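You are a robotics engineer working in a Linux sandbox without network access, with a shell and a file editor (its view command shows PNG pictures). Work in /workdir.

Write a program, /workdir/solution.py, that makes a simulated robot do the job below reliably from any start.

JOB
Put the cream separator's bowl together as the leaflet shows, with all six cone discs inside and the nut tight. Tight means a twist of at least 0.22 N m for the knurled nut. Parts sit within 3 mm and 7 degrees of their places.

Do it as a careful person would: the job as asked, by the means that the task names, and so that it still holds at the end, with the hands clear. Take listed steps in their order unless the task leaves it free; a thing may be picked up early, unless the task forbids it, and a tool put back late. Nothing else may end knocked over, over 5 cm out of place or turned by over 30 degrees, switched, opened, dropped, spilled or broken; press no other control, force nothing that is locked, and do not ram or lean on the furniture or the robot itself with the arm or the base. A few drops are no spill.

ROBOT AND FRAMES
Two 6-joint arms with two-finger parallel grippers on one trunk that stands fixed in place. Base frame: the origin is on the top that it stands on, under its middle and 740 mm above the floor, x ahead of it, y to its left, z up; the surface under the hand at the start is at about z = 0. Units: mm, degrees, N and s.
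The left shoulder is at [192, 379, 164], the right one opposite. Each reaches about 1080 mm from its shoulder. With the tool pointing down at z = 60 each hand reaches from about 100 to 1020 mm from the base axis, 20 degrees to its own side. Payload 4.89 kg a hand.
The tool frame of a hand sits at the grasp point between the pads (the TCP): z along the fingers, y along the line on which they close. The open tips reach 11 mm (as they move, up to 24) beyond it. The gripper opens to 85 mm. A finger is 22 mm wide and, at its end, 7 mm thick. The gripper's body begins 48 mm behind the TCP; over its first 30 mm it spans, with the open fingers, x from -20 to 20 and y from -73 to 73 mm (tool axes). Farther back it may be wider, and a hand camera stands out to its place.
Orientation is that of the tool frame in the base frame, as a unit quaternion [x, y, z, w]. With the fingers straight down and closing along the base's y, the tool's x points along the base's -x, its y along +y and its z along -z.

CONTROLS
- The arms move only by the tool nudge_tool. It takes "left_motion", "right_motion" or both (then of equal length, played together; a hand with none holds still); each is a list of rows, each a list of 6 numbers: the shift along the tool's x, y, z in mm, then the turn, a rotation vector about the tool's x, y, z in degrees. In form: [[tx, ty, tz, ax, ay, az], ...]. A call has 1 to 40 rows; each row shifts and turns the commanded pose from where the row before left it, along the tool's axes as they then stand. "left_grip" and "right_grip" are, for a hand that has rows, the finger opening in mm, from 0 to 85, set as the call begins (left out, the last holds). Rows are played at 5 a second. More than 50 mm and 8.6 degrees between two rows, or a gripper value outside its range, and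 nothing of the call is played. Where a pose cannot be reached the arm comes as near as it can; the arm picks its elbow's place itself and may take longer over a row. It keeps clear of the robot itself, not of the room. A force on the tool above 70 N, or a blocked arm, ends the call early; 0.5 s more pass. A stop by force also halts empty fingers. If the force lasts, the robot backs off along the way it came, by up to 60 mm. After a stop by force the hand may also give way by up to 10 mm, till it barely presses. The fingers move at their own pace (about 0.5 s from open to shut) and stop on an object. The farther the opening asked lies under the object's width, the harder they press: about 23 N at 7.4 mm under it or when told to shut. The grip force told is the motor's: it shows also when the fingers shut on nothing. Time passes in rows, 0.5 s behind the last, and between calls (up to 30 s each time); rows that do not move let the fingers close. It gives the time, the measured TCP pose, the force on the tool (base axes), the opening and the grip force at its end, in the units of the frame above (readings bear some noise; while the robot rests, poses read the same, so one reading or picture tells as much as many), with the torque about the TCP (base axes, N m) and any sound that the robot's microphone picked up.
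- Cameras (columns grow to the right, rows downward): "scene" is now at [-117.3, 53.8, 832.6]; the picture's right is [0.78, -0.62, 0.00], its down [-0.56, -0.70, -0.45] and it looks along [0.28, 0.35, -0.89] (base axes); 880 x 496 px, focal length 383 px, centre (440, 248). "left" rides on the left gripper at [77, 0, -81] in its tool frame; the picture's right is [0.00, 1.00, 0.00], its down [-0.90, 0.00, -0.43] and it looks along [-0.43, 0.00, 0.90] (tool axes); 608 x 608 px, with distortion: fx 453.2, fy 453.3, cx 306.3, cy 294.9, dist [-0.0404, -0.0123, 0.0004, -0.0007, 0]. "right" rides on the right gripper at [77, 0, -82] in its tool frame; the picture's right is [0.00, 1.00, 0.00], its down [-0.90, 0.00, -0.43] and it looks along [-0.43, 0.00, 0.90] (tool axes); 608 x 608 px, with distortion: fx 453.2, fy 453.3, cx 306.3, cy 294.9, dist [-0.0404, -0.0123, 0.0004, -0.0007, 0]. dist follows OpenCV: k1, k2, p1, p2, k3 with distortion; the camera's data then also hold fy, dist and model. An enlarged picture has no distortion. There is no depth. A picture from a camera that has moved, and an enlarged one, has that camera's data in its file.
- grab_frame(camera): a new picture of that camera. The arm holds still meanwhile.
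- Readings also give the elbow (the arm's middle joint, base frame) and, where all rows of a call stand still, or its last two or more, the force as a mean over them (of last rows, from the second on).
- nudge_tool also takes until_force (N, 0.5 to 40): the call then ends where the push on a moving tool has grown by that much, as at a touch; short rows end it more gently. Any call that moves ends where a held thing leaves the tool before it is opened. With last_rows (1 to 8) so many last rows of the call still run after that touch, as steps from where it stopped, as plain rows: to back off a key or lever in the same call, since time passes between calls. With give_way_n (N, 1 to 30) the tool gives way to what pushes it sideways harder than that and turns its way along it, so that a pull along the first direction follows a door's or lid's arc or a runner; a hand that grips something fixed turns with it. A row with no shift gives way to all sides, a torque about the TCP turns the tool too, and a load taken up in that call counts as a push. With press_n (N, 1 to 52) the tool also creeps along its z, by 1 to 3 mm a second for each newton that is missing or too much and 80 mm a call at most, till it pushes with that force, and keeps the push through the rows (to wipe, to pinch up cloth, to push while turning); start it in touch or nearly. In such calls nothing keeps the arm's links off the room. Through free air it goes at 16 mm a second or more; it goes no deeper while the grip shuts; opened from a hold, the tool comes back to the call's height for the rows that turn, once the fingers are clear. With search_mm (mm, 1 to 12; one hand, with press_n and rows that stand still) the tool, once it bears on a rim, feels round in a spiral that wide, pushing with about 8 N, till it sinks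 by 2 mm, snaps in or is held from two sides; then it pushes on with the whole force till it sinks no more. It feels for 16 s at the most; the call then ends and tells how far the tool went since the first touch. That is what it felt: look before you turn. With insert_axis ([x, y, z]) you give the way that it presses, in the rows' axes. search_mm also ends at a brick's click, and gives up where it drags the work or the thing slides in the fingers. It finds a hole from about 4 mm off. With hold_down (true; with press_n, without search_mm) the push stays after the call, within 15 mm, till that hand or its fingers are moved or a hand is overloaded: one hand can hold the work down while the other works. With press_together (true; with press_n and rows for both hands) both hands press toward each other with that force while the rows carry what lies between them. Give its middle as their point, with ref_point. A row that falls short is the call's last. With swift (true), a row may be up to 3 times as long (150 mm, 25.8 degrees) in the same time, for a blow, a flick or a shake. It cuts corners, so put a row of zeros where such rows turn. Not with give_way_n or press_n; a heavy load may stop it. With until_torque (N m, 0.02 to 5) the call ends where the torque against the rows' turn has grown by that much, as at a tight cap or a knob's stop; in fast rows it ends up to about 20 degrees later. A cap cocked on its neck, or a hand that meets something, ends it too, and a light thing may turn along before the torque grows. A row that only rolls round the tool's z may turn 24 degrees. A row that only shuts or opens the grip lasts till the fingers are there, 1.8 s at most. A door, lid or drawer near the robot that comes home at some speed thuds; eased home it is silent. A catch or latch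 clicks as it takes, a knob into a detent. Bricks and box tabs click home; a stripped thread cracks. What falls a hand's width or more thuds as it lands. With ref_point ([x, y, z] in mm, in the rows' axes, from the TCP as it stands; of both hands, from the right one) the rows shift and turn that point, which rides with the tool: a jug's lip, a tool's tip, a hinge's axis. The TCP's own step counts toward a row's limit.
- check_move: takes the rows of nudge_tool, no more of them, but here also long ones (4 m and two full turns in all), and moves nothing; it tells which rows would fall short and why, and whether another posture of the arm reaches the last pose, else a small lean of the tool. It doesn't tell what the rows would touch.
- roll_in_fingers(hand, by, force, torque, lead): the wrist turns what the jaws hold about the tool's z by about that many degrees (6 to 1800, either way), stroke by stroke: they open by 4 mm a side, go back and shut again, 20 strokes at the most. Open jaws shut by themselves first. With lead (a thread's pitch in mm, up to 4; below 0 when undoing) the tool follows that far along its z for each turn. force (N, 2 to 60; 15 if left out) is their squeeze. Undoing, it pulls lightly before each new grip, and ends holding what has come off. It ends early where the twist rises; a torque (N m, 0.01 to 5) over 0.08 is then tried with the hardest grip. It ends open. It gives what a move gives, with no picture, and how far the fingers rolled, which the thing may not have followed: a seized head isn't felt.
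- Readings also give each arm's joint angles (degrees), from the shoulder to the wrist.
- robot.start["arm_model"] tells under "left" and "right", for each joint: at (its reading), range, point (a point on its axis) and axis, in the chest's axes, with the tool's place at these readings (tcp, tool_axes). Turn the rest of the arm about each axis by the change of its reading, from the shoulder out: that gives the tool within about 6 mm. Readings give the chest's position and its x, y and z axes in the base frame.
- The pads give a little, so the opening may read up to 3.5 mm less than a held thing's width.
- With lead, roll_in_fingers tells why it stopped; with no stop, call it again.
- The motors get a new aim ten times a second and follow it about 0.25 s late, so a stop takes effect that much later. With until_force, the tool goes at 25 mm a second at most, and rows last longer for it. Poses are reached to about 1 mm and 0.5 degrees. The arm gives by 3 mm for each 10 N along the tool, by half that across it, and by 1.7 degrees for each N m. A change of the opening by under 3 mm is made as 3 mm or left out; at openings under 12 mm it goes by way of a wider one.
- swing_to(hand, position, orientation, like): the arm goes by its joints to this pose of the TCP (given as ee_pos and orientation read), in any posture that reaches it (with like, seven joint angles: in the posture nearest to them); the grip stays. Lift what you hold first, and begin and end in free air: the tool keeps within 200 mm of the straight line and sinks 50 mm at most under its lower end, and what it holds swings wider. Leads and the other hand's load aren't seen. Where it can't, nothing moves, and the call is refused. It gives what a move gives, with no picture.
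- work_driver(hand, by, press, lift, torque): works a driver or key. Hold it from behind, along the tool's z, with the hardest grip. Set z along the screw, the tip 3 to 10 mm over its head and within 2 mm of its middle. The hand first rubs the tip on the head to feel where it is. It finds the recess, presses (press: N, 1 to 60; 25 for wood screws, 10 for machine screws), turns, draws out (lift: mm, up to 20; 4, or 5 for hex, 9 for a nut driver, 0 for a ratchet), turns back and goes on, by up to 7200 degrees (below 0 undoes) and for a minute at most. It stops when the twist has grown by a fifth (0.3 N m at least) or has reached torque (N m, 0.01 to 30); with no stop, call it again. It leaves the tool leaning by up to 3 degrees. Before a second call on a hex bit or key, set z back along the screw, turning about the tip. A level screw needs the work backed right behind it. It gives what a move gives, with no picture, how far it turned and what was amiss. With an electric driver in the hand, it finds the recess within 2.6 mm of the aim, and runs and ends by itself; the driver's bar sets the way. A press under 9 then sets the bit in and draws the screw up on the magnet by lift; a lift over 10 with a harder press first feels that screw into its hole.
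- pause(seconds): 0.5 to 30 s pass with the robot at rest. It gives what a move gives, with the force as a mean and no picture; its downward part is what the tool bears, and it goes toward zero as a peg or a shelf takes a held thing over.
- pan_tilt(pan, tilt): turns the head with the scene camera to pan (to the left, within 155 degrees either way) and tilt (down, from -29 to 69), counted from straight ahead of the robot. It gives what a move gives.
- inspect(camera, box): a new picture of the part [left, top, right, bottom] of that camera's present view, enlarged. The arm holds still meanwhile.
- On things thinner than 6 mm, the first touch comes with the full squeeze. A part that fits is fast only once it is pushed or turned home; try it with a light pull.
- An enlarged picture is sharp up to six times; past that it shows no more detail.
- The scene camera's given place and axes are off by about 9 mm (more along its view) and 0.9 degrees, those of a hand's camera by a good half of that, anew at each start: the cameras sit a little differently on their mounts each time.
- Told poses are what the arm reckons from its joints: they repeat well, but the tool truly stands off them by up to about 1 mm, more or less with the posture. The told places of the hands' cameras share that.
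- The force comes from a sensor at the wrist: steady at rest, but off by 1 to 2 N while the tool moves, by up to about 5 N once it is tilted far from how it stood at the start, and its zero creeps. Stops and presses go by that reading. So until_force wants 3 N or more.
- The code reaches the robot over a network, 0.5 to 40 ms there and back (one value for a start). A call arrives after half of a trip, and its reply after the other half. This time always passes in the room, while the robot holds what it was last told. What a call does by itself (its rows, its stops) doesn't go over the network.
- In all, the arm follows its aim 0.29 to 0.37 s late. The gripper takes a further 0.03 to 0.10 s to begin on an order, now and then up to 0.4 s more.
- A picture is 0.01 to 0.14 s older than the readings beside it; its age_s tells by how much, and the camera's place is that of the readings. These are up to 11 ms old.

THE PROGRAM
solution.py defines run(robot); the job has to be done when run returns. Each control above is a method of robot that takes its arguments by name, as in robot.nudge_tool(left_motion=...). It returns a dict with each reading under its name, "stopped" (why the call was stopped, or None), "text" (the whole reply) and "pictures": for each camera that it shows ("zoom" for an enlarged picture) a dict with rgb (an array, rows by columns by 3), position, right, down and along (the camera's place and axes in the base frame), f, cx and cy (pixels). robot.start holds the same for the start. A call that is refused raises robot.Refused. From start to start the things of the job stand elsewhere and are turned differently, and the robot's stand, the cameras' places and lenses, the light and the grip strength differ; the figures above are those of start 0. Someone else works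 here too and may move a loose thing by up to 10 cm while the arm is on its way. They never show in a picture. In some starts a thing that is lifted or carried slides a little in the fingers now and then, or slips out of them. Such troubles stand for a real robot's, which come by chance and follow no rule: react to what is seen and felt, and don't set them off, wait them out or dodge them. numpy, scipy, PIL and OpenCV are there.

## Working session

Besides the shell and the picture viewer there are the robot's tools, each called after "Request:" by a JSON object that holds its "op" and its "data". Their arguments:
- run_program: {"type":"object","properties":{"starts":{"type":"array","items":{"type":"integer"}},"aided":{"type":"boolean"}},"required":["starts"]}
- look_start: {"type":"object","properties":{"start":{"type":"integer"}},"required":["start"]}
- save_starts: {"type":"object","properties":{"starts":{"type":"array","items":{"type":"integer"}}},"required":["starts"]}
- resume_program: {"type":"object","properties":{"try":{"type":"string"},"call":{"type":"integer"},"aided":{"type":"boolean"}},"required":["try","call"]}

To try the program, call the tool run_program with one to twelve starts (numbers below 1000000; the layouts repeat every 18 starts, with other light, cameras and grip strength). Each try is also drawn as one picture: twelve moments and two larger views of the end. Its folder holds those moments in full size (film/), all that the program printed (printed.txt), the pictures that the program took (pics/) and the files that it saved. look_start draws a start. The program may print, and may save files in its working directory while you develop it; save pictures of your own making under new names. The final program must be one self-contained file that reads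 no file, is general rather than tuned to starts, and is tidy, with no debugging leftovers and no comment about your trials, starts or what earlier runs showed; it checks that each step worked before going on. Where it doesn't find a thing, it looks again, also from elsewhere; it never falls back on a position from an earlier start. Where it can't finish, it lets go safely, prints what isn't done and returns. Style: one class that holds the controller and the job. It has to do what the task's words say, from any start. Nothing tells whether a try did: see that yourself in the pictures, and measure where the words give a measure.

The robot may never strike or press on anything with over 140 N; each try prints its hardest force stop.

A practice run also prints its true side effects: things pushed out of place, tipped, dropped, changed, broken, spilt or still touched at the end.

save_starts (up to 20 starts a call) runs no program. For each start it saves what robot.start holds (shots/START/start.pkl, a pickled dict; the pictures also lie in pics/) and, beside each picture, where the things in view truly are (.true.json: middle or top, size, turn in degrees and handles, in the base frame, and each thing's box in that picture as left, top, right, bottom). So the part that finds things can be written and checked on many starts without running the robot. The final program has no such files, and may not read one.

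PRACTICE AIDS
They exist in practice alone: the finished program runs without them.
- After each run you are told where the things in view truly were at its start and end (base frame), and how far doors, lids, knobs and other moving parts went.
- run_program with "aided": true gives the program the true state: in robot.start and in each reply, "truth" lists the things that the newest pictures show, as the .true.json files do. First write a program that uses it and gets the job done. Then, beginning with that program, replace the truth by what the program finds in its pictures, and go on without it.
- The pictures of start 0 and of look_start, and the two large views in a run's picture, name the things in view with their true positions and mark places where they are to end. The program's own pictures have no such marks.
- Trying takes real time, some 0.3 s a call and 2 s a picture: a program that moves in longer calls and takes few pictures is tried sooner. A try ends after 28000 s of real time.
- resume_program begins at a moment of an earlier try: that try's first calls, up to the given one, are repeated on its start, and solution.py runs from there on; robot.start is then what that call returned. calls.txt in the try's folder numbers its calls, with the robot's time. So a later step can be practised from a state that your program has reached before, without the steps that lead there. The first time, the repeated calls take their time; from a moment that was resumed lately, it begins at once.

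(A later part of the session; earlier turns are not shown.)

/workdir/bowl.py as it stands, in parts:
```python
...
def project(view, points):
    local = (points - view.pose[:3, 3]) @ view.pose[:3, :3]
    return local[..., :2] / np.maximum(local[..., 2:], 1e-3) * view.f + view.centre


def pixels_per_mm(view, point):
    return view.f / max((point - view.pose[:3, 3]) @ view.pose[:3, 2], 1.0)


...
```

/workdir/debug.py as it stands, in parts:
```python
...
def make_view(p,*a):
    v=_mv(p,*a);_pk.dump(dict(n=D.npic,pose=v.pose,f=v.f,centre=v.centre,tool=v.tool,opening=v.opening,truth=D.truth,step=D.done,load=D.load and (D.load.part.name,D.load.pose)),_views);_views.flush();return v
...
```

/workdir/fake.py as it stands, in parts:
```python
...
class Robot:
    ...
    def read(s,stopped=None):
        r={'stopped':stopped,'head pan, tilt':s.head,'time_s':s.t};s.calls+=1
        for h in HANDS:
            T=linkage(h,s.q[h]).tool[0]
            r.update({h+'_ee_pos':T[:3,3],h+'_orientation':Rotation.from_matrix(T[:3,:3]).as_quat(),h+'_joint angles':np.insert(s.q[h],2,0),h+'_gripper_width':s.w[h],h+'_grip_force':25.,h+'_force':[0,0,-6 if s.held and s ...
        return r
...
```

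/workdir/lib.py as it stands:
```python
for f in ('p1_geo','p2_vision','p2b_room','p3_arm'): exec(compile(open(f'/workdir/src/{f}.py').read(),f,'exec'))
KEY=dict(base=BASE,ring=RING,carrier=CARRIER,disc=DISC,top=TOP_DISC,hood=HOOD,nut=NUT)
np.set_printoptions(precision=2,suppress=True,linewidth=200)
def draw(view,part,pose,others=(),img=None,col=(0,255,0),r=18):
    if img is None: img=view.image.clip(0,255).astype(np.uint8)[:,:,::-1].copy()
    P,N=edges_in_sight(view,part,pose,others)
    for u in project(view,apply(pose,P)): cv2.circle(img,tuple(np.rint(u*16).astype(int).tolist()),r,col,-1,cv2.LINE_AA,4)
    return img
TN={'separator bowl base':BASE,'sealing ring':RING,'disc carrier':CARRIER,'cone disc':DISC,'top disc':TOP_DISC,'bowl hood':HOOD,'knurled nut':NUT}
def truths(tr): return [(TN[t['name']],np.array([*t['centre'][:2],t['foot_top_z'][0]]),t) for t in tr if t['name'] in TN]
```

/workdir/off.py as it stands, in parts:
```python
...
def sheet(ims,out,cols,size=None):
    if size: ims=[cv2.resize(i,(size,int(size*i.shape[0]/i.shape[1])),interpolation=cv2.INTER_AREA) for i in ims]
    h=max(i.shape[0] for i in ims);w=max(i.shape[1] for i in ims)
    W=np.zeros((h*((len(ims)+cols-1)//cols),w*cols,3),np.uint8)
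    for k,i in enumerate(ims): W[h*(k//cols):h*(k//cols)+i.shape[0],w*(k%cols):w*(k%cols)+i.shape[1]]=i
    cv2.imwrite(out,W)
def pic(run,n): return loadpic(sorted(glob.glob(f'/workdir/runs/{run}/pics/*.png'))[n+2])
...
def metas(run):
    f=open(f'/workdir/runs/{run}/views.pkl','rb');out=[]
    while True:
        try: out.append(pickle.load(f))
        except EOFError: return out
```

Request:
{"op": "run_program", "data": {"starts": [270,272,274,277,279,283,286,287], "aided": true}}

```text
start 270: the program ran to its end; ended at 545 s after 199 calls; force stops 0; side effects: none; picture: runs/032_start270/film.png
truly, at the start (base frame, mm): separator bowl base middle [309.0, 484.0, 52.0], turned 132.0 degrees; cone disc middle [345.0, 382.0, 36.0], turned -135.0 degrees; cone disc middle [413.0, 450.0, 36.0], turned -124.0 degrees; cone disc middle [481.0, 518.0, 36.0], turned -113.0 degrees; cone disc middle [413.0, 314.0, 36.0], turned -102.0 degrees; cone disc middle [481.0, 382.0, 36.0], turned -91.0 degrees; cone disc middle [549.0, 450.0, 36.0], turned -80.0 degrees; disc carrier middle [134.0, 245.0, 25.0], turned -168.0 degrees; top disc middle [259.0, 308.0, 17.0], turned 35.0 degrees; sealing ring middle [247.0, 120.0, 17.0], turned -135.0 degrees; bowl hood middle [52.0, 127.0, 36.0], turned -164.0 degrees; knurled nut middle [170.0, 46.0, 8.0], turned -113.0 degrees; leaflet middle [534.0, 48.0, 133.0], turned -150.0 degrees
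truly, at the end (base frame, mm): separator bowl base middle [359.0, 180.0, 52.0], turned 75.0 degrees; cone disc middle [345.0, 381.0, 36.0], turned -135.0 degrees; cone disc middle [413.0, 450.0, 36.0], turned -124.0 degrees; cone disc middle [481.0, 518.0, 36.0], turned -113.0 degrees; cone disc middle [413.0, 314.0, 36.0], turned -102.0 degrees; cone disc middle [481.0, 382.0, 36.0], turned -91.0 degrees; cone disc middle [549.0, 450.0, 36.0], turned -80.0 degrees; disc carrier middle [278.0, 557.0, 17.0], turned -145.0 degrees; top disc middle [259.0, 308.0, 17.0], turned 35.0 degrees; sealing ring middle [359.0, 179.0, 17.0], turned -99.0 degrees; bowl hood middle [52.0, 127.0, 36.0], turned -164.0 degrees; knurled nut middle [170.0, 46.0, 8.0], turned -113.0 degrees
[call 37] Step 1: the sealing ring slipped out of the fingers.
[call 45] Step 1: the sealing ring is not on the spindle.
[call 69] Step 1: the left hand cannot get at the sealing ring.
[call 97] Step 2: the disc carrier slipped out of the fingers.
[call 105] Step 2: the disc carrier is not on the spindle.
[call 107] Step 2: neither hand can get at the disc carrier.
[call 125] Step 2: the left hand cannot get at the disc carrier.
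[call 126] Step 2: neither hand can get at the disc carrier.
[call 146] Step 2: neither hand can get at the disc carrier.
[call 153] Step 2: neither hand can get at the disc carrier.
[call 161] Step 2: neither hand can get at the disc carrier.
[call 171] Step 2: neither hand can get at the disc carrier.
[call 179] Step 2: neither hand can get at the disc carrier.
[call 190] Step 2: neither hand can get at the disc carrier.
[call 198] Step 2: neither hand can get at the disc carrier.
Not done: disc carrier, cone disc, cone disc, cone disc, cone disc, cone disc, cone disc, top disc, hood, nut
calls 199 pics 79 sim 545.2 real 1053 cpu 234 mem 271

start 272: the program ran to its end; ended at 865 s after 247 calls; force stops 0; side effects: none; picture: runs/032_start272/film.png
truly, at the start (base frame, mm): separator bowl base middle [108.0, 95.0, 52.0], turned 65.0 degrees; cone disc middle [224.0, 164.0, 36.0], turned -90.0 degrees; cone disc middle [224.0, 260.0, 36.0], turned -79.0 degrees; cone disc middle [320.0, 164.0, 36.0], turned -57.0 degrees; cone disc middle [320.0, 260.0, 36.0], turned -46.0 degrees; cone disc middle [320.0, 356.0, 36.0], turned -35.0 degrees; disc carrier middle [343.0, 71.0, 25.0], turned 173.0 degrees; top disc middle [169.0, -68.0, 17.0], turned 176.0 degrees; sealing ring middle [340.0, -90.0, 17.0], turned -90.0 degrees; bowl hood middle [323.0, -244.0, 36.0], turned -3.0 degrees; knurled nut middle [226.0, 63.0, 8.0], turned -47.0 degrees; leaflet middle [588.0, 76.0, 133.0], turned -77.0 degrees
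truly, at the end (base frame, mm): separator bowl base middle [108.0, 95.0, 52.0], turned 65.0 degrees; cone disc middle [224.0, 164.0, 36.0], turned -90.0 degrees; cone disc middle [224.0, 260.0, 36.0], turned -79.0 degrees; cone disc middle [224.0, 356.0, 36.0], turned -68.0 degrees; cone disc middle [320.0, 164.0, 36.0], turned -57.0 degrees; cone disc middle [320.0, 260.0, 36.0], turned -46.0 degrees; cone disc middle [320.0, 356.0, 36.0], turned -35.0 degrees; disc carrier middle [204.0, 49.0, 18.0], turned 65.0 degrees; top disc middle [169.0, -68.0, 17.0], turned 176.0 degrees; sealing ring middle [108.0, 94.0, 17.0], turned 139.0 degrees; bowl hood middle [323.0, -244.0, 36.0], turned -3.0 degrees; knurled nut middle [226.0, 63.0, 8.0], turned -47.0 degrees; leaflet middle [588.0, 76.0, 133.0], turned -77.0 degrees
[call 42] Step 1: the sealing ring slipped out of the fingers.
[call 70] Step 2: the disc carrier slipped out of the fingers.
[call 78] Step 2: the disc carrier is not on the spindle.
[call 121] Step 2: the disc carrier is nowhere to be seen.
[call 152] Step 2: no clear way for the left hand.
[call 185] Step 2: the fingers met something 16 mm above their hold on the disc carrier.
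[call 195] Step 2: the fingers met something 10 mm above their hold on the disc carrier.
[call 203] Step 2: the fingers met something 14 mm above their hold on the disc carrier.
[call 211] Step 2: the fingers met something 15 mm above their hold on the disc carrier.
[call 220] Step 2: the fingers met something 15 mm above their hold on the disc carrier.
[call 228] Step 2: the fingers met something 13 mm above their hold on the disc carrier.
[call 237] Step 2: the fingers met something 14 mm above their hold on the disc carrier.
[call 246] Step 2: the fingers met something 15 mm above their hold on the disc carrier.
Not done: disc carrier, cone disc, cone disc, cone disc, cone disc, cone disc, cone disc, top disc, hood, nut
calls 247 pics 89 sim 864.7 real 1496 cpu 382 mem 271

start 274: the program ran to its end; ended at 2354 s after 1046 calls; force stops 0; side effects: none; picture: runs/032_start274/film.png
truly, at the start (base frame, mm): cone disc middle [345.0, 382.0, 36.0], turned -135.0 degrees; cone disc middle [413.0, 450.0, 36.0], turned -124.0 degrees; cone disc middle [481.0, 518.0, 36.0], turned -113.0 degrees; cone disc middle [413.0, 314.0, 36.0], turned -102.0 degrees; cone disc middle [481.0, 382.0, 36.0], turned -91.0 degrees; cone disc middle [549.0, 450.0, 36.0], turned -80.0 degrees; disc carrier middle [352.0, 157.0, 25.0], turned -45.0 degrees; top disc middle [129.0, 10.0, 17.0], turned 152.0 degrees; sealing ring middle [247.0, 118.0, 17.0], turned -133.0 degrees; bowl hood middle [81.0, 112.0, 36.0], turned 111.0 degrees; knurled nut middle [297.0, 205.0, 8.0], turned 75.0 degrees; leaflet middle [554.0, 81.0, 133.0], turned -125.0 degrees
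truly, at the end (base frame, mm): separator bowl base middle [224.0, -23.0, 52.0], turned -141.0 degrees; cone disc middle [224.0, -24.0, 47.0], turned -138.0 degrees; sealing ring middle [224.0, -23.0, 17.0], turned -124.0 degrees; bowl hood middle [224.0, -22.0, 55.0], turned 159.0 degrees; knurled nut middle [224.0, -23.0, 99.0], turned -92.0 degrees; leaflet middle [554.0, 81.0, 133.0], turned -125.0 degrees
[call 66] Step 1: the sealing ring slipped out of the fingers.
[call 79] Step 1: the sealing ring slipped out of the fingers.
[call 105] Step 2: the disc carrier slipped out of the fingers.
[call 113] Step 2: the disc carrier is not on the spindle.
[call 119] Step 2: the right hand cannot get at the disc carrier.
[call 120] Step 2: neither hand can get at the disc carrier.
[call 273] Step 9: the top disc slipped out of the fingers.
[call 300] Step 10: the hood slipped out of the fingers.
[call 316] Step 10: the hood slipped out of the fingers.
[call 343] Step 11: EXPERIMENT nut laid on its side.
[call 388] Step 11: the fingers missed the nut.
[call 458] Step 11: the nut did not run down to the hood.
[call 523] Step 11: the nut did not run down to the hood.
[call 587] Step 11: the nut did not run down to the hood.
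[call 653] Step 11: the nut did not run down to the hood.
[call 719] Step 11: the nut did not run down to the hood.
[call 784] Step 11: the nut did not run down to the hood.
[call 848] Step 11: the nut did not run down to the hood.
[call 915] Step 11: the nut did not run down to the hood.
[call 979] Step 11: the nut did not run down to the hood.
[call 1044] Step 11: the nut did not run down to the hood.
Not done: nut
calls 1046 pics 114 sim 2353.5 real 8576 cpu 252 mem 326

start 277: the program ran to its end; ended at 882 s after 327 calls; force stops 0; side effects: none; picture: runs/032_start277/film.png
truly, at the start (base frame, mm): separator bowl base middle [282.0, 254.0, 52.0], turned -28.0 degrees; cone disc middle [345.0, 382.0, 36.0], turned -135.0 degrees; cone disc middle [413.0, 450.0, 36.0], turned -124.0 degrees; cone disc middle [481.0, 518.0, 36.0], turned -113.0 degrees; cone disc middle [413.0, 314.0, 36.0], turned -102.0 degrees; cone disc middle [481.0, 382.0, 36.0], turned -91.0 degrees; cone disc middle [549.0, 450.0, 36.0], turned -80.0 degrees; disc carrier middle [161.0, 336.0, 25.0], turned -70.0 degrees; top disc middle [115.0, 169.0, 17.0], turned -116.0 degrees; sealing ring middle [247.0, 120.0, 17.0], turned -135.0 degrees; bowl hood middle [135.0, 9.0, 36.0], turned -162.0 degrees; knurled nut middle [20.0, 88.0, 8.0], turned -148.0 degrees; leaflet middle [504.0, 37.0, 133.0], turned -124.0 degrees
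truly, at the end (base frame, mm): separator bowl base middle [283.0, 253.0, 52.0], turned -28.0 degrees; cone disc middle [283.0, 254.0, 39.0], turned -90.0 degrees; cone disc middle [283.0, 254.0, 51.0], turned -90.0 degrees; cone disc middle [283.0, 254.0, 55.0], turned -151.0 degrees; cone disc middle [283.0, 254.0, 35.0], turned -149.0 degrees; cone disc middle [283.0, 254.0, 47.0], turned -89.0 degrees; cone disc middle [283.0, 254.0, 43.0], turned -150.0 degrees; disc carrier middle [283.0, 254.0, 49.0], turned -29.0 degrees; top disc middle [135.0, 229.0, 17.0], turned 175.0 degrees; sealing ring middle [207.0, 312.0, 3.0], turned 129.0 degrees; bowl hood middle [135.0, 9.0, 36.0], turned -162.0 degrees; knurled nut middle [20.0, 88.0, 8.0], turned -148.0 degrees; leaflet middle [504.0, 37.0, 133.0], turned -124.0 degrees
[call 39] Step 1: the sealing ring slipped out of the fingers.
[call 52] Step 2: the disc carrier slipped out of the fingers.
[call 60] Step 2: the disc carrier is not on the spindle.
[call 71] Step 2: the fingers met something 29 mm above their hold on the disc carrier.
[call 94] Step 2: the fingers met something 28 mm above their hold on the disc carrier.
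[call 104] Step 2: the fingers met something 26 mm above their hold on the disc carrier.
[call 124] Step 2: the disc carrier met something on its way down.
[call 129] Step 2: the disc carrier met something on its way down.
While backing off: the disc carrier met something on its way down.
[call 138] Step 2: the disc carrier met something on its way down.
While backing off: the disc carrier met something on its way down.
[call 147] Step 2: the disc carrier met something on its way down.
[call 271] Step 9: the top disc slipped out of the fingers.
[call 279] Step 9: the top disc is not on the spindle.
[call 286] Step 9: the right hand cannot get at the top disc.
[call 287] Step 9: neither hand can get at the top disc.
[call 293] Step 9: the right hand cannot get at the top disc.
[call 294] Step 9: neither hand can get at the top disc.
[call 300] Step 9: the right hand cannot get at the top disc.
[call 301] Step 9: neither hand can get at the top disc.
[call 307] Step 9: the right hand cannot get at the top disc.
[call 308] Step 9: neither hand can get at the top disc.
[call 317] Step 9: the fingers shut on 0 mm, not on the top disc.
[call 326] Step 9: the left hand cannot get at the top disc.
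Not done: top disc, hood, nut
calls 327 pics 90 sim 882.4 real 1560 cpu 296 mem 323

start 279: the program ran to its end; ended at 415 s after 128 calls; force stops 0; side effects: none; picture: runs/032_start279/film.png
truly, at the start (base frame, mm): separator bowl base middle [341.0, 196.0, 52.0], turned -112.0 degrees; cone disc middle [345.0, 382.0, 36.0], turned -135.0 degrees; cone disc middle [413.0, 450.0, 36.0], turned -124.0 degrees; cone disc middle [481.0, 518.0, 36.0], turned -113.0 degrees; cone disc middle [413.0, 314.0, 36.0], turned -102.0 degrees; cone disc middle [481.0, 382.0, 36.0], turned -91.0 degrees; cone disc middle [549.0, 450.0, 36.0], turned -80.0 degrees; disc carrier middle [114.0, 157.0, 25.0], turned -35.0 degrees; top disc middle [15.0, 216.0, 17.0], turned 37.0 degrees; sealing ring middle [247.0, 120.0, 17.0], turned -135.0 degrees; bowl hood middle [223.0, 301.0, 36.0], turned -151.0 degrees; knurled nut middle [101.0, 49.0, 8.0], turned -157.0 degrees; leaflet middle [562.0, 82.0, 133.0], turned -131.0 degrees
truly, at the end (base frame, mm): separator bowl base middle [341.0, 196.0, 52.0], turned -112.0 degrees; cone disc middle [413.0, 450.0, 36.0], turned -124.0 degrees; cone disc middle [481.0, 518.0, 36.0], turned -113.0 degrees; cone disc middle [413.0, 314.0, 36.0], turned -102.0 degrees; cone disc middle [481.0, 382.0, 36.0], turned -91.0 degrees; cone disc middle [549.0, 450.0, 36.0], turned -80.0 degrees; disc carrier middle [302.0, 129.0, 18.0], turned 47.0 degrees; top disc middle [15.0, 216.0, 17.0], turned 37.0 degrees; sealing ring middle [283.0, 127.0, 11.0], turned 70.0 degrees; bowl hood middle [223.0, 301.0, 36.0], turned -151.0 degrees; knurled nut middle [101.0, 49.0, 8.0], turned -157.0 degrees;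 leaflet middle [562.0, 82.0, 133.0], turned -131.0 degrees
[call 35] Step 1: the sealing ring slipped out of the fingers.
[call 48] Step 2: the disc carrier slipped out of the fingers.
[call 56] Step 2: the disc carrier is not on the spindle.
[call 58] Step 2: neither hand can get at the disc carrier.
[call 67] Step 2: the fingers met something 6 mm above their hold on the disc carrier.
[call 74] Step 2: the fingers met something 13 mm above their hold on the disc carrier.
[call 81] Step 2: the fingers met something 14 mm above their hold on the disc carrier.
[call 89] Step 2: the fingers met something 13 mm above their hold on the disc carrier.
[call 96] Step 2: the fingers met something 13 mm above their hold on the disc carrier.
[call 105] Step 2: the fingers met something 13 mm above their hold on the disc carrier.
[call 112] Step 2: the fingers met something 13 mm above their hold on the disc carrier.
[call 119] Step 2: the fingers met something 14 mm above their hold on the disc carrier.
[call 127] Step 2: the fingers met something 14 mm above their hold on the disc carrier.
Not done: disc carrier, cone disc, cone disc, cone disc, cone disc, cone disc, cone disc, top disc, hood, nut
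calls 128 pics 40 sim 415.0 real 755 cpu 168 mem 267

start 283: the program ran to its end; ended at 717 s after 300 calls; force stops 0; side effects: none; picture: runs/032_start283/film.png
truly, at the start (base frame, mm): separator bowl base middle [171.0, 162.0, 52.0], turned 162.0 degrees; cone disc middle [224.0, 264.0, 36.0], turned -90.0 degrees; cone disc middle [320.0, 264.0, 36.0], turned -57.0 degrees; cone disc middle [320.0, 360.0, 36.0], turned -46.0 degrees; cone disc middle [320.0, 456.0, 36.0], turned -35.0 degrees; disc carrier middle [317.0, 148.0, 25.0], turned -91.0 degrees; top disc middle [178.0, 51.0, 17.0], turned 86.0 degrees; sealing ring middle [340.0, 10.0, 17.0], turned -90.0 degrees; bowl hood middle [299.0, -203.0, 36.0], turned -28.0 degrees; knurled nut middle [218.0, -46.0, 8.0], turned -87.0 degrees; leaflet middle [572.0, 283.0, 133.0], turned -83.0 degrees
truly, at the end (base frame, mm): separator bowl base middle [171.0, 162.0, 52.0], turned 162.0 degrees; cone disc middle [170.0, 162.0, 47.0], turned -106.0 degrees; cone disc middle [170.0, 163.0, 51.0], turned -105.0 degrees; cone disc middle [170.0, 162.0, 55.0], turned -45.0 degrees; cone disc middle [170.0, 162.0, 35.0], turned 77.0 degrees; cone disc middle [170.0, 162.0, 39.0], turned -45.0 degrees; cone disc middle [170.0, 162.0, 43.0], turned -104.0 degrees; disc carrier middle [170.0, 163.0, 49.0], turned -165.0 degrees; top disc middle [328.0, 88.0, 17.0], turned 50.0 degrees; sealing ring middle [170.0, 163.0, 17.0], turned 65.0 degrees; bowl hood middle [299.0, -203.0, 36.0], turned -28.0 degrees; knurled nut middle [218.0, -46.0, 8.0], turned -87.0 degrees
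[call 39] Step 1: the sealing ring slipped out of the fingers.
[call 67] Step 2: the fingers shut on 0 mm, not on the disc carrier.
[call 73] Step 2: the disc carrier is no longer where it was seen.
[call 88] Step 2: the disc carrier slipped out of the fingers.
[call 96] Step 2: the disc carrier is not on the spindle.
[call 145] Step 2: the disc carrier slipped out of the fingers.
[call 265] Step 9: the top disc slipped out of the fingers.
[call 273] Step 9: the top disc is not on the spindle.
[call 281] Step 9: neither hand can get at the top disc.
[call 283] Step 9: neither hand can get at the top disc.
[call 285] Step 9: neither hand can get at the top disc.
[call 287] Step 9: neither hand can get at the top disc.
[call 289] Step 9: neither hand can get at the top disc.
[call 291] Step 9: neither hand can get at the top disc.
[call 293] Step 9: neither hand can get at the top disc.
[call 295] Step 9: neither hand can get at the top disc.
[call 297] Step 9: neither hand can get at the top disc.
[call 299] Step 9: neither hand can get at the top disc.
Not done: top disc, hood, nut
calls 300 pics 91 sim 717.1 real 1290 cpu 226 mem 272

start 286: the program ran to its end; ended at 700 s after 276 calls; force stops 0; side effects: none; picture: runs/032_start286/film.png
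truly, at the start (base frame, mm): cone disc middle [345.0, 382.0, 36.0], turned -135.0 degrees; cone disc middle [413.0, 450.0, 36.0], turned -124.0 degrees; cone disc middle [481.0, 518.0, 36.0], turned -113.0 degrees; cone disc middle [413.0, 314.0, 36.0], turned -102.0 degrees; cone disc middle [481.0, 382.0, 36.0], turned -91.0 degrees; cone disc middle [549.0, 450.0, 36.0], turned -80.0 degrees; disc carrier middle [152.0, 313.0, 25.0], turned -86.0 degrees; top disc middle [289.0, 287.0, 17.0], turned -103.0 degrees; sealing ring middle [247.0, 120.0, 17.0], turned -135.0 degrees; bowl hood middle [181.0, -74.0, 36.0], turned -51.0 degrees; knurled nut middle [15.0, 278.0, 8.0], turned 152.0 degrees; leaflet middle [520.0, 85.0, 133.0], turned -129.0 degrees
truly, at the end (base frame, mm): separator bowl base middle [122.0, 180.0, 52.0], turned -168.0 degrees; cone disc middle [122.0, 180.0, 35.0], turned -44.0 degrees; cone disc middle [122.0, 181.0, 47.0], turned -165.0 degrees; cone disc middle [122.0, 180.0, 43.0], turned -104.0 degrees; cone disc middle [122.0, 180.0, 39.0], turned -105.0 degrees; cone disc middle [122.0, 181.0, 51.0], turned -164.0 degrees; cone disc middle [122.0, 181.0, 55.0], turned -165.0 degrees; disc carrier middle [122.0, 181.0, 49.0], turned -45.0 degrees; top disc middle [119.0, -44.0, 21.0], turned -17.0 degrees; sealing ring middle [122.0, 180.0, 17.0], turned 8.0 degrees; bowl hood middle [181.0, -74.0, 36.0], turned -51.0 degrees; knurled nut middle [15.0, 278.0, 8.0], turned 152.0 degrees; leaflet middle [520.0, 85.0, 133.0], turned -129.0 degrees
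[call 45] Step 1: the sealing ring slipped out of the fingers.
[call 53] Step 1: the sealing ring is not on the spindle.
[call 57] Step 1: the sealing ring is no longer where it was seen.
[call 116] Step 2: the disc carrier slipped out of the fingers.
[call 230] Step 9: the fingers shut on 0 mm, not on the top disc.
[call 236] Step 9: the top disc is no longer where it was seen.
[call 251] Step 9: the top disc slipped out of the fingers.
[call 259] Step 9: the top disc is not on the spindle.
[call 261] Step 9: neither hand can get at the top disc.
[call 263] Step 9: neither hand can get at the top disc.
[call 265] Step 9: neither hand can get at the top disc.
[call 267] Step 9: neither hand can get at the top disc.
[call 269] Step 9: neither hand can get at the top disc.
[call 271] Step 9: neither hand can get at the top disc.
[call 273] Step 9: neither hand can get at the top disc.
[call 275] Step 9: neither hand can get at the top disc.
Not done: top disc, hood, nut
calls 276 pics 84 sim 699.7 real 1255 cpu 232 mem 289

start 287: the program ran to its end; ended at 878 s after 384 calls; force stops 0; side effects: none; picture: runs/032_start287/film.png
truly, at the start (base frame, mm): separator bowl base middle [157.0, 283.0, 52.0], turned -150.0 degrees; cone disc middle [310.0, 346.0, 36.0], turned -135.0 degrees; cone disc middle [378.0, 414.0, 36.0], turned -124.0 degrees; cone disc middle [445.0, 482.0, 36.0], turned -113.0 degrees; cone disc middle [378.0, 279.0, 36.0], turned -102.0 degrees; cone disc middle [445.0, 346.0, 36.0], turned -91.0 degrees; cone disc middle [513.0, 414.0, 36.0], turned -80.0 degrees; disc carrier middle [248.0, 217.0, 25.0], turned 96.0 degrees; top disc middle [101.0, 137.0, 17.0], turned 13.0 degrees; sealing ring middle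 [212.0, 85.0, 17.0], turned -135.0 degrees; bowl hood middle [131.0, -62.0, 36.0], turned -134.0 degrees; knurled nut middle [-26.0, 105.0, 8.0], turned -128.0 degrees; leaflet middle [442.0, -26.0, 133.0], turned -140.0 degrees
truly, at the end (base frame, mm): separator bowl base middle [318.0, 159.0, 52.0], turned 171.0 degrees; cone disc middle [317.0, 159.0, 39.0], turned -144.0 degrees; cone disc middle [318.0, 159.0, 51.0], turned -142.0 degrees; cone disc middle [318.0, 159.0, 55.0], turned -142.0 degrees; cone disc middle [317.0, 158.0, 35.0], turned -25.0 degrees; cone disc middle [317.0, 159.0, 43.0], turned -84.0 degrees; cone disc middle [317.0, 159.0, 47.0], turned -24.0 degrees; disc carrier middle [318.0, 158.0, 49.0], turned -145.0 degrees; top disc middle [317.0, 159.0, 66.0], turned 73.0 degrees; sealing ring middle [319.0, 159.0, 17.0], turned 57.0 degrees; bowl hood middle [319.0, 159.0, 71.0], turned -149.0 degrees; knurled nut middle [-26.0, 105.0, 8.0], turned -128.0 degrees; leaflet middle [442.0, -26.0, 133.0], turned -140.0 degrees
[call 39] Step 1: the sealing ring slipped out of the fingers.
[call 42] Step 1: neither hand can get at the sealing ring.
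[call 104] Step 2: the disc carrier slipped out of the fingers.
[call 112] Step 2: the disc carrier is not on the spindle.
[call 116] Step 2: neither hand can get at the disc carrier.
[call 125] Step 2: neither hand can get at the disc carrier.
[call 268] Step 9: the top disc slipped out of the fingers.
[call 276] Step 9: the top disc is not on the spindle.
[call 278] Step 9: neither hand can get at the top disc.
[call 309] Step 9: the base is no longer where it was seen.
[call 331] Step 10: the hood slipped out of the fingers.
[call 335] Step 10: the base is no longer where it was seen.
[call 339] Step 10: the base is no longer where it was seen.
[call 345] Step 10: the base is no longer where it was seen.
[call 353] Step 10: the base is no longer where it was seen.
[call 357] Step 10: the base is no longer where it was seen.
[call 363] Step 10: the base is no longer where it was seen.
[call 367] Step 10: the base is no longer where it was seen.
[call 371] Step 10: the base is no longer where it was seen.
[call 375] Step 10: the base is no longer where it was seen.
[call 379] Step 10: the base is no longer where it was seen.
[call 383] Step 10: the base is no longer where it was seen.
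Not done: hood, nut
calls 384 pics 115 sim 878.5 real 1601 cpu 250 mem 299
```

```bash
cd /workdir
for s in 277 279; do echo "== $s"; awk '/^EXP drop sealing/{p=1} /^STEP 2/{p=0} p' runs/032_start$s/log.txt | cut -c1-260; done; grep -h "^ONBOWL" runs/032_start277/log.txt | head -3
```

```text
== 277
EXP drop sealing ring 44.27806800136965
  #38 t102.2 (3) r rows2  [226.2, 221.0, 150.6] [ 79.  31.  93. 131. 135. -99.] F [1.5, -0.6, -0.9] Tz 0.03 w 22.1 0.1  
  #39 t103.4 (2) r rows2  [226.2, 221.0, 150.5] [ 79.  31.  93. 131. 135. -99.] F [1.7, -0.6, -0.8] Tz 0.03 w 0.0 26.0  
TROUBLE the sealing ring slipped out of the fingers | truth [('separator', [282.0, 254.0, 52.0], 0), ('cone disc', [345.0, 382.0, 36.0], 0), ('cone disc', [413.0, 450.0, 36.0], 0), ('cone disc', [481.0, 518.0, 36.0], 0), ('cone disc', [413.0, 314.0, 36.0], 0),
  #40 t104.7 (1) r rows2  [226.2, 221.0, 150.5] [ 79.  31.  93. 131. 135. -99.] F [1.5, -0.7, -1.0] Tz 0.04 w 12.2 0.0  
  #41 t105.7 (1) r rows2  [226.1, 220.5, 189.8] [ 79.  28.  91. 126. 135. -99.] F [1.4, -0.5, -1.3] Tz 0.01 w 12.2 0.0  
STEP 1 sealing ring call 41
  #42 t108.1 (2) r rows9  [281.9, 254.1, 190.1] [ 61.  31.  73. 104.  90. -84.] F [0.2, -0.6, 0.5] Tz 0.0 w 12.2 0.1  
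  #43 pic17 (2) right 
      fit base [282.1 254.1   0. ] lean 0.0 sup 0.78 like 0.81
      fit base [282.2 254.    0. ] lean 0.0 sup 0.57 like 0.77
BOWL base [282.1 254.1   0. ] lean 0.0 yaw -0.0 | err [ 0.1  0.1 -0.5] tilt 0 
      fit sealing ring [282.1 254.1  13. ] lean 0.0 sup 0.33 like 0.74
      fit sealing ring [283.5 253.1  15.4] lean 1.0 sup 0.60 like 0.76
      fit sealing ring [283.6 253.1  15.6] lean 0.8 sup 0.58 like 0.77
SEAT True want 14.0 sealing ring [282.1 254.1  13. ] lean 0.0 yaw -0.0 | err [50.1  3.1 -1.5] tilt 20 
ONBOWL [('separator', 0.0, 0)]
== 279
EXP drop sealing ring 35.73828084817691
  #34 t62.9 (3) r rows2  [315.4, 142.2, 148.5] [  63.   21.  119.  179.  116. -151.] F [-1.8, 0.5, -0.4] Tz -0.08 w 22.0 0.1  
  #35 t64.2 (2) r rows2  [315.4, 142.2, 148.4] [  63.   21.  119.  179.  116. -151.] F [-1.9, 0.6, 0.1] Tz -0.1 w 0.0 17.2  
TROUBLE the sealing ring slipped out of the fingers | truth [('separator', [341.0, 196.0, 52.0], 0), ('cone disc', [345.0, 382.0, 36.0], 0), ('cone disc', [413.0, 450.0, 36.0], 0), ('cone disc', [481.0, 518.0, 36.0], 0), ('cone disc', [413.0, 314.0, 36.0], 0),
  #36 t65.5 (1) r rows2  [315.4, 142.2, 148.4] [  63.   21.  119.  179.  116. -151.] F [-1.8, 0.9, -0.4] Tz -0.12 w 12.0 0.1  
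  #37 t66.6 (1) r rows2  [315.2, 142.1, 189.3] [  63.   17.  117.  172.  116. -151.] F [-2.7, 0.0, -0.1] Tz -0.08 w 12.0 0.0  
STEP 1 sealing ring call 37
  #38 t69.7 (3) r rows12  [341.3, 196.4, 190.4] [  54.   26.   80.  107.   90. -151.] F [0.2, -1.3, -1.0] Tz 0.0 w 12.0 0.0  
  #39 pic16 (2) right 
      fit base [341.4 196.2   0. ] lean 0.0 sup 0.78 like 0.84
      fit base [341.4 196.2   0. ] lean 0.0 sup 0.57 like 0.84
BOWL base [341.4 196.2   0. ] lean 0.0 yaw 0.0 | err [ 0.4  0.2 -0.5] tilt 0 
      fit sealing ring [341.4 196.2  12.9] lean 0.0 sup 0.34 like 0.81
      fit sealing ring [343.  196.8  15.5] lean 1.3 sup 0.62 like 0.83
      fit sealing ring [343.  196.8  15.4] lean 1.4 sup 0.60 like 0.83
SEAT True want 14.0 sealing ring [341.4 196.2  12.9] lean 0.0 yaw 0.0 | err [ 24.4  17.2 -20.6] tilt 58 
ONBOWL [('separator', 0.0, 0), ('sealing r', -9.0, 58)]
ONBOWL [('separator', 0.0, 0)]
ONBOWL [('separator', 0.0, 0)]
ONBOWL [('separator', 0.0, 0), ('disc carr', 24.0, 0)]
```

```bash
cd /workdir; awk '/^EXP nut/{p=1} p' runs/032_start274/log.txt | grep -v "^      fit" | cut -c1-210 | head -120
```

```text
EXP nut lay, tilt -34.89084833747948
PLAN left False [[5, 3, 117, 76, 80, 10], [5, 1, 116, 73, 80, 10], [31, 2, 117, 90, 111, 146]] 0.3s
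  #340 t833.2 (11) l rows21  [325.6, 205.0, 154.6] [ 31.   2. 117.  90. 111. 146.] F [-0.1, 0.1, -2.0] Tz -0.08 w 31.5 35.7  
  #341 t839.3 (12) l rows3 {'until_force': 5} [324.7, 205.7, 28.4] [ 31.  14. 126. 112. 111. 146.] F [-0.3, 0.1, 0.0] Tz -0.08 w 31.5 35.5 row 3 (left hand): TOUCH 
  #342 t840.5 (2) l rows2  [324.7, 205.7, 28.3] [ 31.  14. 126. 112. 111. 146.] F [0.0, -0.2, -0.7] Tz -0.06 w 45.9 0.0  
  #343 t842.2 (2) l rows5  [325.3, 205.2, 190.3] [ 31.  -1. 114.  85. 111. 146.] F [-0.1, 0.0, -0.9] Tz -0.09 w 45.9 0.1  
TROUBLE EXPERIMENT nut laid on its side | truth [('separator', [220.0, -21.0, 52.0], 0), ('cone disc', [220.0, -22.0, 39.0], 0), ('cone disc', [220.0, -22.0, 51.0], 0), ('cone disc', [220.0, -22.0, 55.0], 0), (
  #344 t843.3 (2) l rows2  [325.4, 205.1, 190.2] [ 31.  -0. 114.  85. 111. 146.] F [0.0, -0.2, -0.9] Tz -0.1 w 45.9 0.0  
STEP 11 nut call 344
  #345 pic91 (1) scene [287, 163, 553, 313]
      any nut [307.7 222.   31.3] lean 86 score 0.70
      any nut [227.  129.2  18. ] lean 80 score 0.16
NOTE base(221,-22,0)2.00 nut(310,215,31)0.70 missing []
TAKE left nut [310.4 215.   30.8]
  #346 t849.2 (6) l rows10  [308.4, 221.5, 190.2] [ 14. -26. 133. 107.  90. 154.] F [0.7, 0.2, -0.2] Tz -0.03 w 48.9 0.1  
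  #347 pic92 (1) left 
      any nut [315.1 221.2  18.4] lean 66 score 0.33
      any nut [319.8 218.   17.2] lean 89 score 0.57
  #348 t854.6 (5) l rows10  [317.6, 219.5, 190.1] [ 14. -24. 132. 107.  90.  93.] F [0.4, 0.3, 0.0] Tz -0.03 w 48.9 0.1  
  #349 pic93 (1) left 
      any nut [320.7 217.1  17.4] lean 91 score 0.62
      any nut [320.8 217.   17.2] lean 90 score 0.61
STUDY nut [322.8 211.1  17. ] lean 88.7 yaw 23.1 | err [-0.2  1.   1.2] tilt 90 
  #350 t860.8 (7) l rows10  [317.9, 223.6, 86.5] [ 13. -14. 143. 127.  90. 127.] F [0.7, -0.1, -0.3] Tz -0.03 w 48.9 0.1  
  #351 t863.5 (3) l rows2 {'until_force': 5} [317.6, 223.3, 35.5] [ 13.  -6. 147. 140.  90. 127.] F [0.6, -0.2, 0.0] Tz -0.03 w 48.9 0.0  
  #352 t865.5 (3) l rows2  [317.5, 223.3, 35.5] [ 13.  -6. 147. 140.  90. 127.] F [0.7, 0.0, 0.3] Tz -0.03 w 31.5 35.6  
  #353 t867.6 (4) l rows7  [317.5, 224.2, 161.6] [ 13. -22. 135. 111.  90. 127.] F [1.0, -0.1, -1.7] Tz -0.05 w 31.5 35.3  
PUTDOWN left nut tilt -90
  #354 t870.7 (6) l rows11  [321.2, 217.0, 160.1] [ 30.   8. 111.  78. 111. 157.] F [-0.7, -0.3, -1.9] Tz -0.17 w 31.5 35.2  
  #355 pic94 (2) left 
LOAD moved [ 0.  -0.9 -2. ] [-3.1 -2.5 -0. ] nut [320.4 217.9 136.7] lean 48.8 yaw 9.4 | err [ 0.6 -1.2  0.6] tilt 134 
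  #356 t871.9 (2) l rows2  [322.2, 217.8, 160.9] [ 30.  10. 109.  74. 112. 159.] F [-0.4, -0.7, -2.0] Tz -0.16 w 31.5 35.7  
  #357 t877.9 (11) l rows3 {'until_force': 5} [321.7, 217.9, 34.8] [ 30.  22. 117.  94. 112. 159.] F [0.1, -0.7, -0.3] Tz -0.14 w 31.5 35.6 row 3 (left hand): TOUCH 
  #358 t879.6 (2) l rows2  [321.7, 217.9, 34.7] [ 30.  22. 117.  94. 112. 159.] F [-0.5, -0.4, -1.0] Tz -0.14 w 45.6 0.1  
  #359 t881.3 (2) l rows5  [321.0, 217.3, 189.9] [ 30.   8. 107.  70. 112. 159.] F [-0.2, -0.5, -0.6] Tz -0.13 w 45.6 0.0  
TAKE left nut [319.9 220.1   0. ]
  #360 t884.7 (4) l rows12  [319.8, 220.1, 190.4] [ 14. -24. 132. 108.  90. 162.] F [0.8, 0.2, -0.7] Tz -0.04 w 48.9 0.0  
  #361 pic95 (1) left 
      any nut [320.7 218.8  11.5] lean 16 score 0.65
      any nut [321.1 218.7   7.7] lean 2 score 0.66
  #362 t889.8 (5) l rows10  [320.5, 218.8, 190.3] [ 14. -24. 132. 108.  90. 103.] F [0.8, -0.3, -0.4] Tz -0.03 w 48.9 0.0  
  #363 pic96 (1) left 
      any nut [321.5 219.1  12. ] lean 18 score 0.90
      any nut [321.5 219.1  11.8] lean 18 score 0.90
STUDY nut [320.9 218.8   0.2] no truth
  #364 t894.3 (5) l rows3  [323.2, 215.1, 149.6] [ 15. -19. 135. 115.  91. 105.] F [0.5, 0.1, -0.1] Tz -0.02 w 48.9 0.0  
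  #365 pic97 (1) left 
LOCATE nut [321.1 218.5   0. ] no truth
  #366 t896.4 (2) l rows5  [321.0, 218.1, 65.6] [ 14. -11. 145. 134.  90. 104.] F [0.7, 0.4, -0.2] Tz -0.02 w 48.9 0.0  
  #367 t898.7 (2) l rows1 {'until_force': 5} [321.3, 218.4, 27.2] [ 14.  -4. 148. 144.  90. 104.] F [0.4, 0.4, 0.2] Tz -0.02 w 48.9 0.0  
  #368 t900.0 (2) l rows2  [321.0, 218.4, 27.2] [ 14.  -4. 148. 144.  90. 104.] F [0.7, 0.2, -0.2] Tz -0.02 w 33.6 35.1  
  #369 t902.1 (4) l rows7  [320.5, 218.8, 152.9] [ 14. -21. 136. 115.  90. 104.] F [0.6, -0.1, -1.2] Tz -0.03 w 33.6 35.4  
  #370 t904.8 (5) l rows10  [216.4, 35.7, 153.2] [ 49.  -7. 126. 119.  90. 143.] F [0.8, 0.2, -1.7] Tz -0.04 w 33.6 35.6  
  #371 pic98 (1) left 
LOAD moved [-0.3  0.   0.6] [-0.   0.1 -0. ] nut [216.1  35.8 126.6] lean 0.3 yaw 4.1 | err [ 0.1 -0.2  0.1] tilt 180 
BOWL base [220.1 -21.5   0. ] lean 0.0 yaw 109.5 | err [ 0.1 -0.5 -0.5] tilt 0 
  #372 t906.9 (3) l rows4  [220.3, -21.1, 152.9] [ 53.   1. 119. 120.  90. 148.] F [0.7, 0.3, -1.2] Tz -0.04 w 33.6 36.0  
  #373 t908.6 (3) l rows1 {'until_force': 5} [220.3, -21.2, 127.3] [ 53.   3. 121. 124.  90. 148.] F [0.8, -0.2, -1.4] Tz -0.03 w 33.6 35.7  
  #374 t917.1 (79) l rows39 {'press_n': 5} [220.3, -21.3, 116.1] [  53.    4.  122.  126.   90. -150.] F [1.2, -1.1, 2.3] Tz -0.01 w 31.2 35.5  
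  #375 t919.0 (8) l rows6  [220.1, -21.0, 117.3] [  53.    4.  122.  126.   90. -150.] F [0.7, -0.1, -1.1] Tz -0.03 w 31.2 35.5  
  #376 t920.3 (3) l rows2  [220.1, -21.0, 117.3] [  53.    4.  122.  126.   90. -150.] F [0.8, -0.2, -0.5] Tz -0.03 w 45.9 0.1  
  #377 t921.6 (1) l rows3  [220.3, -20.9, 189.4] [  53.   -1.  115.  114.   90. -150.] F [0.3, 0.1, -0.4] Tz -0.04 w 45.9 0.1  
  #378 t922.9 (2) l rows3  [219.7, -21.3, 235.4] [  54.   -4.  110.  107.   90. -150.] F [0.6, -0.2, -0.6] Tz -0.03 w 45.9 0.0  
  #379 pic99 (1) left 
BOWL base [220.  -22.1   0. ] lean 0.0 yaw 109.5 | err [ 0.  -1.1 -0.5] tilt 0 
  #380 t926.4 (4) l rows10  [220.0, -22.1, 235.2] [ 54.  -4. 110. 107.  90. -90.] F [0.5, 0.3, -0.5] Tz -0.03 w 45.9 0.1  
  #381 pic100 (1) left 
BOWL base [219.8 -22.1   0. ] lean 0.0 yaw 109.5 | err [-0.2 -1.1 -0.5] tilt 0 
  #382 t929.9 (4) l rows10  [220.0, -22.0, 235.6] [ 54.  -3. 110. 106.  90. -30.] F [0.8, -0.1, -0.5] Tz -0.03 w 45.9 0.0  
  #383 pic101 (1) left 
BOWL base [219.6 -22.1   0. ] lean 0.0 yaw 109.5 | err [-0.4 -1.1 -0.5] tilt 0 
SEAT False want 100.6 nut [220.6 -18.4 100.3] lean 1.4 yaw 109.4 | err [-0.5  2.7  8.8] tilt 180 
ONBOWL [('separator', 0.0, 0), ('cone disc', 29.0, 0), ('cone disc', 41.0, 0), ('cone disc', 45.0, 0), ('cone disc', 26.0, 0), ('cone disc', 33.0, 0), ('cone disc', 37.0, 0), ('disc carr', 24.0, 0), ('top disc'
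  #384 t931.7 (2) l rows2  [220.0, -22.0, 235.6] [ 54.  -3. 110. 106.  90. -30.] F [0.7, 0.0, -0.2] Tz -0.03 w 45.9 0.1  
  #385 t933.0 (1) l rows3  [219.6, -22.3, 127.8] [ 54.   3. 120. 124.  90. -30.] F [0.9, 0.1, -0.1] Tz -0.03 w 45.9 0.1  
  #386 t935.5 (3) l rows9  [219.7, -22.3, 128.1] [ 54.   3. 120. 124.  90. 150.] F [0.6, -0.3, 0.0] Tz -0.03 w 45.9 0.1  
  #387 t936.6 (1) l rows2  [219.6, -22.3, 128.2] [ 54.   4. 120. 124.  90. 150.] F [0.7, 0.1, -0.2] Tz -0.03 w 45.9 0.0  
  #388 t938.3 (16) l rows2  [219.8, -22.3, 129.9] [ 54.   3. 120. 123.  90. 150.] F [0.2, 1.5, 5.4] Tz -0.04 w 0.0 25.8  
TROUBLE the fingers missed the nut | truth [('separator', [220.0, -21.0, 52.0], 0), ('cone disc', [220.0, -22.0, 39.0], 0), ('cone disc', [220.0, -22.0, 51.0], 0), ('cone disc', [220.0, -22.0, 55.0], 0), ('cone
  #389 t940.0 (18) l rows2  [219.6, -22.3, 130.3] [ 54.   3. 120. 123.  90. 150.] F [-0.1, -0.5, 1.1] Tz -0.04 w 12.0 0.2  
  #390 t941.3 (5) l rows3  [219.4, -22.0, 190.2] [ 54.  -1. 115. 113.  90. 150.] F [1.0, 0.1, -0.6] Tz -0.03 w 12.0 0.0  
STEP 11 nut call 390
  #391 t950.0 (9) l rows40  [219.1, -21.8, 227.3] [  54.   -3.  111.  108.   90. -100.] F [0.6, 0.0, -0.5] Tz -0.04 w 12.0 0.2  
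  #392 t952.5 (3) l rows9  [219.3, -21.7, 235.7] [  54.   -4.  110.  106.   90. -150.] F [0.9, 0.1, -0.8] Tz -0.03 w 12.0 0.1  
  #393 pic102 (1) left 
BOWL base [219.9 -21.7   0. ] lean 0.0 yaw 109.5 | err [-0.1 -0.7 -0.5] tilt 0 
  #394 t958.0 (5) l rows20  [219.3, -21.6, 235.9] [ 54.  -4. 110. 106.  90. -30.] F [0.7, 0.1, -0.2] Tz -0.04 w 12.0 0.1  
  #395 pic103 (1) left 
BOWL base [219.8 -22.1   0. ] lean 0.0 yaw 109.5 | err [-0.2 -1.1 -0.5] tilt 0 
  #396 t962.9 (5) l rows17  [219.5, -22.2, 235.7] [ 54.  -3. 110. 106.  90.  90.] F [0.6, -0.1, -0.6] Tz -0.05 w 12.0 0.0  
  #397 pic104 (1) left 
BOWL base [219.6 -22.1   0. ] lean 0.0 yaw 109.5 | err [-0.4 -1.1 -0.5] tilt 0 
SEAT False want 100.3 nut [219.6 -22.1  92.6] lean 0.0 yaw 109.5 | err [-0.4 -0.1  1.1] tilt 180 
ONBOWL [('separator', 0.0, 0), ('cone disc', 29.0, 0), ('cone disc', 41.0, 0), ('cone disc', 45.0, 0), ('cone disc', 26.0, 0), ('cone disc', 33.0, 0), ('cone disc', 37.0, 0), ('disc carr', 24.0, 0), ('top disc'
  #398 t965.0 (2) l rows2  [219.5, -22.2, 235.7] [ 54.  -3. 110. 106.  90.  90.] F [0.5, -0.2, -0.6] Tz -0.04 w 45.9 0.0  
  #399 t966.3 (1) l rows3  [219.8, -21.7, 121.0] [ 54.   4. 121. 125.  90.  90.] F [0.6, 0.2, -0.4] Tz -0.03 w 45.9 0.0  
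  #400 t967.6 (1) l rows3  [219.8, -21.8, 120.7] [ 54.   4. 121. 125.  90. 150.] F [0.7, 0.1, -0.2] Tz -0.03 w 45.9 0.1  
  #401 t968.7 (1) l rows2  [219.8, -21.8, 120.7] [ 54.   4. 121. 125.  90. 150.] F [0.5, 0.3, 0.2] Tz -0.03 w 45.9 0.1  
  #402 t970.7 (15) l rows2  [219.8, -21.7, 120.6] [ 54.   4. 121. 125.  90. 150.] F [0.6, 0.6, -0.4] Tz -0.03 w 33.6 35.5  
  #403 t975.4 (40) l rows20 {'until_torque': 0.12} [219.9, -22.0, 118.8] [  54.    4.  121.  126.   90. -150.] F [1.1, 0.2, -0.4] Tz -0.03 w 31.5 28.9  
  #404 t976.6 (5) l rows2  [220.0, -22.0, 118.8] [  54.    4.  121.  126.   90. -150.] F [0.9, 0.1, -0.5] Tz -0.04 w 45.9 0.1  
  #405 t977.5 (1) l rows1  [219.9, -22.0, 118.8] [  54.    4.  121.  126.   90. -150.] F [0.7, 0.1, -0.4] Tz -0.04 w 45.9 0.0  
  #406 t981.0 (4) l rows14  [220.1, -22.0, 118.6] [ 54.   4. 121. 125.  90. 150.] F [1.0, -0.1, -0.6] Tz -0.04 w 45.9 0.1  
  #407 t982.1 (1) l rows2  [220.1, -22.0, 118.6] [ 54.   4. 121. 125.  90. 150.] F [0.7, 0.1, -0.4] Tz -0.04 w 45.9 0.0  
  #408 t983.4 (9) l rows2  [220.1, -22.0, 118.7] [ 54.   4. 121. 125.  90. 150.] F [0.5, 0.2, -0.4] Tz -0.03 w 33.6 35.2  
  #409 t988.1 (46) l rows20 {'until_torque': 0.12} [219.2, -21.8, 117.3] [  54.    4.  121.  126.   90. -150.] F [-0.1, 1.6, 3.7] Tz 0.01 w 31.5 36.1  
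  #410 t989.8 (10) l rows2  [219.2, -21.7, 117.3] [  54.    4.  121.  126.   90. -150.] F [0.3, 0.4, -0.2] Tz -0.03 w 45.9 0.1  
  #411 t990.7 (1) l rows1  [219.1, -21.7, 118.3] [  54.    4.  121.  126.   90. -150.] F [0.9, 0.2, -0.3] Tz -0.03 w 45.9 0.0  
  #412 t994.3 (4) l rows14  [219.4, -21.8, 118.3] [ 54.   4. 121. 125.  90. 150.] F [0.6, 0.5, -0.3] Tz -0.04 w 45.9 0.0  
  #413 t995.4 (1) l rows2  [219.4, -21.9, 118.2] [ 54.   4. 121. 125.  90. 150.] F [0.8, 0.5, -0.3] Tz -0.03 w 45.9 0.1  
  #414 t997.4 (15) l rows2  [219.6, -21.8, 118.3] [ 54.   4. 121. 125.  90. 150.] F [0.5, 0.2, 0.2] Tz -0.02 w 33.6 35.7  
  #415 t1002.3 (50) l rows21 {'until_torque': 0.12} [219.8, -22.0, 117.2] [  54.    4.  121.  126.   90. -150.] F [0.6, 0.3, 3.3] Tz -0.01 w 31.5 35.7  
  #416 t1003.6 (6) l rows2  [219.6, -21.8, 115.7] [  54.    4.  122.  126.   90. -150.] F [0.1, -0.2, -0.3] Tz -0.04 w 45.9 0.1  
  #417 t1004.5 (1) l rows1  [219.5, -21.9, 118.0] [  54.    4.  121.  126.   90. -150.] F [0.2, -0.2, -0.4] Tz -0.04 w 45.9 0.1  
  #418 t1008.0 (4) l rows14  [219.8, -22.1, 118.1] [ 54.   4. 121. 126.  90. 150.] F [0.6, 0.2, -0.1] Tz -0.03 w 45.9 0.0  
  #419 t1009.1 (1) l rows2  [219.8, -22.1, 118.0] [ 54.   4. 121. 126.  90. 150.] F [0.3, 0.2, 0.0] Tz -0.03 w 45.9 0.0  
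  #420 t1010.4 (10) l rows2  [219.8, -22.1, 118.1] [ 54.   4. 121. 126.  90. 150.] F [0.3, -0.1, 0.1] Tz -0.04 w 33.6 35.9  
  #421 t1015.3 (49) l rows21 {'until_torque': 0.12} [220.3, -22.2, 116.8] [  54.    4.  121.  126.   90. -150.] F [0.8, 0.0, 3.3] Tz -0.01 w 31.5 36.2  
  #422 t1016.8 (7) l rows2  [220.3, -22.3, 115.9] [  54.    4.  121.  126.   90. -150.] F [0.7, 0.1, -0.1] Tz -0.04 w 45.9 0.1  
  #423 t1017.7 (1) l rows1  [219.3, -22.6, 117.8] [  54.    4.  121.  126.   90. -150.] F [0.6, 0.2, -0.3] Tz -0.03 w 45.9 0.1  
```

```bash
cd /workdir
cat > /tmp/k.py <<'EOF'
import sys;sys.path.insert(0,'/workdir')
exec(open('/workdir/lib.py').read())
from off import pic,metas,sheet
run='032_start274';ims=[]
for m in metas(run):
    if m['n']<82 or m['n']>104 or m['tool'] is None: continue
    t=[t for t in m['truth'] if t['name']=='knurled nut']
    c=np.array(t[0]['centre']) if t else np.array([321,218.5,7.5])
    v=make_view(pic(run,m['n']),m['pose']);u=project(v,c);s=pixels_per_mm(v,c);r=int(26*s)
    if (u<20).any() or (u>v.size-20).any(): continue
    a=cv2.resize(cv2.getRectSubPix(v.image.clip(0,255).astype(np.uint8)[:,:,::-1].copy(),(2*r,2*r),tuple(map(float,u))),(240,240),interpolation=cv2.INTER_CUBIC)
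    cv2.putText(a,f"{m['n']} tilt {t[0]['tilt'] if t else '?'}",(0,14),0,.5,(0,255,0));ims.append(a)
sheet(ims,'pics/l.png',6)
EOF
python3 /tmp/k.py
```

```text
(no output)
```

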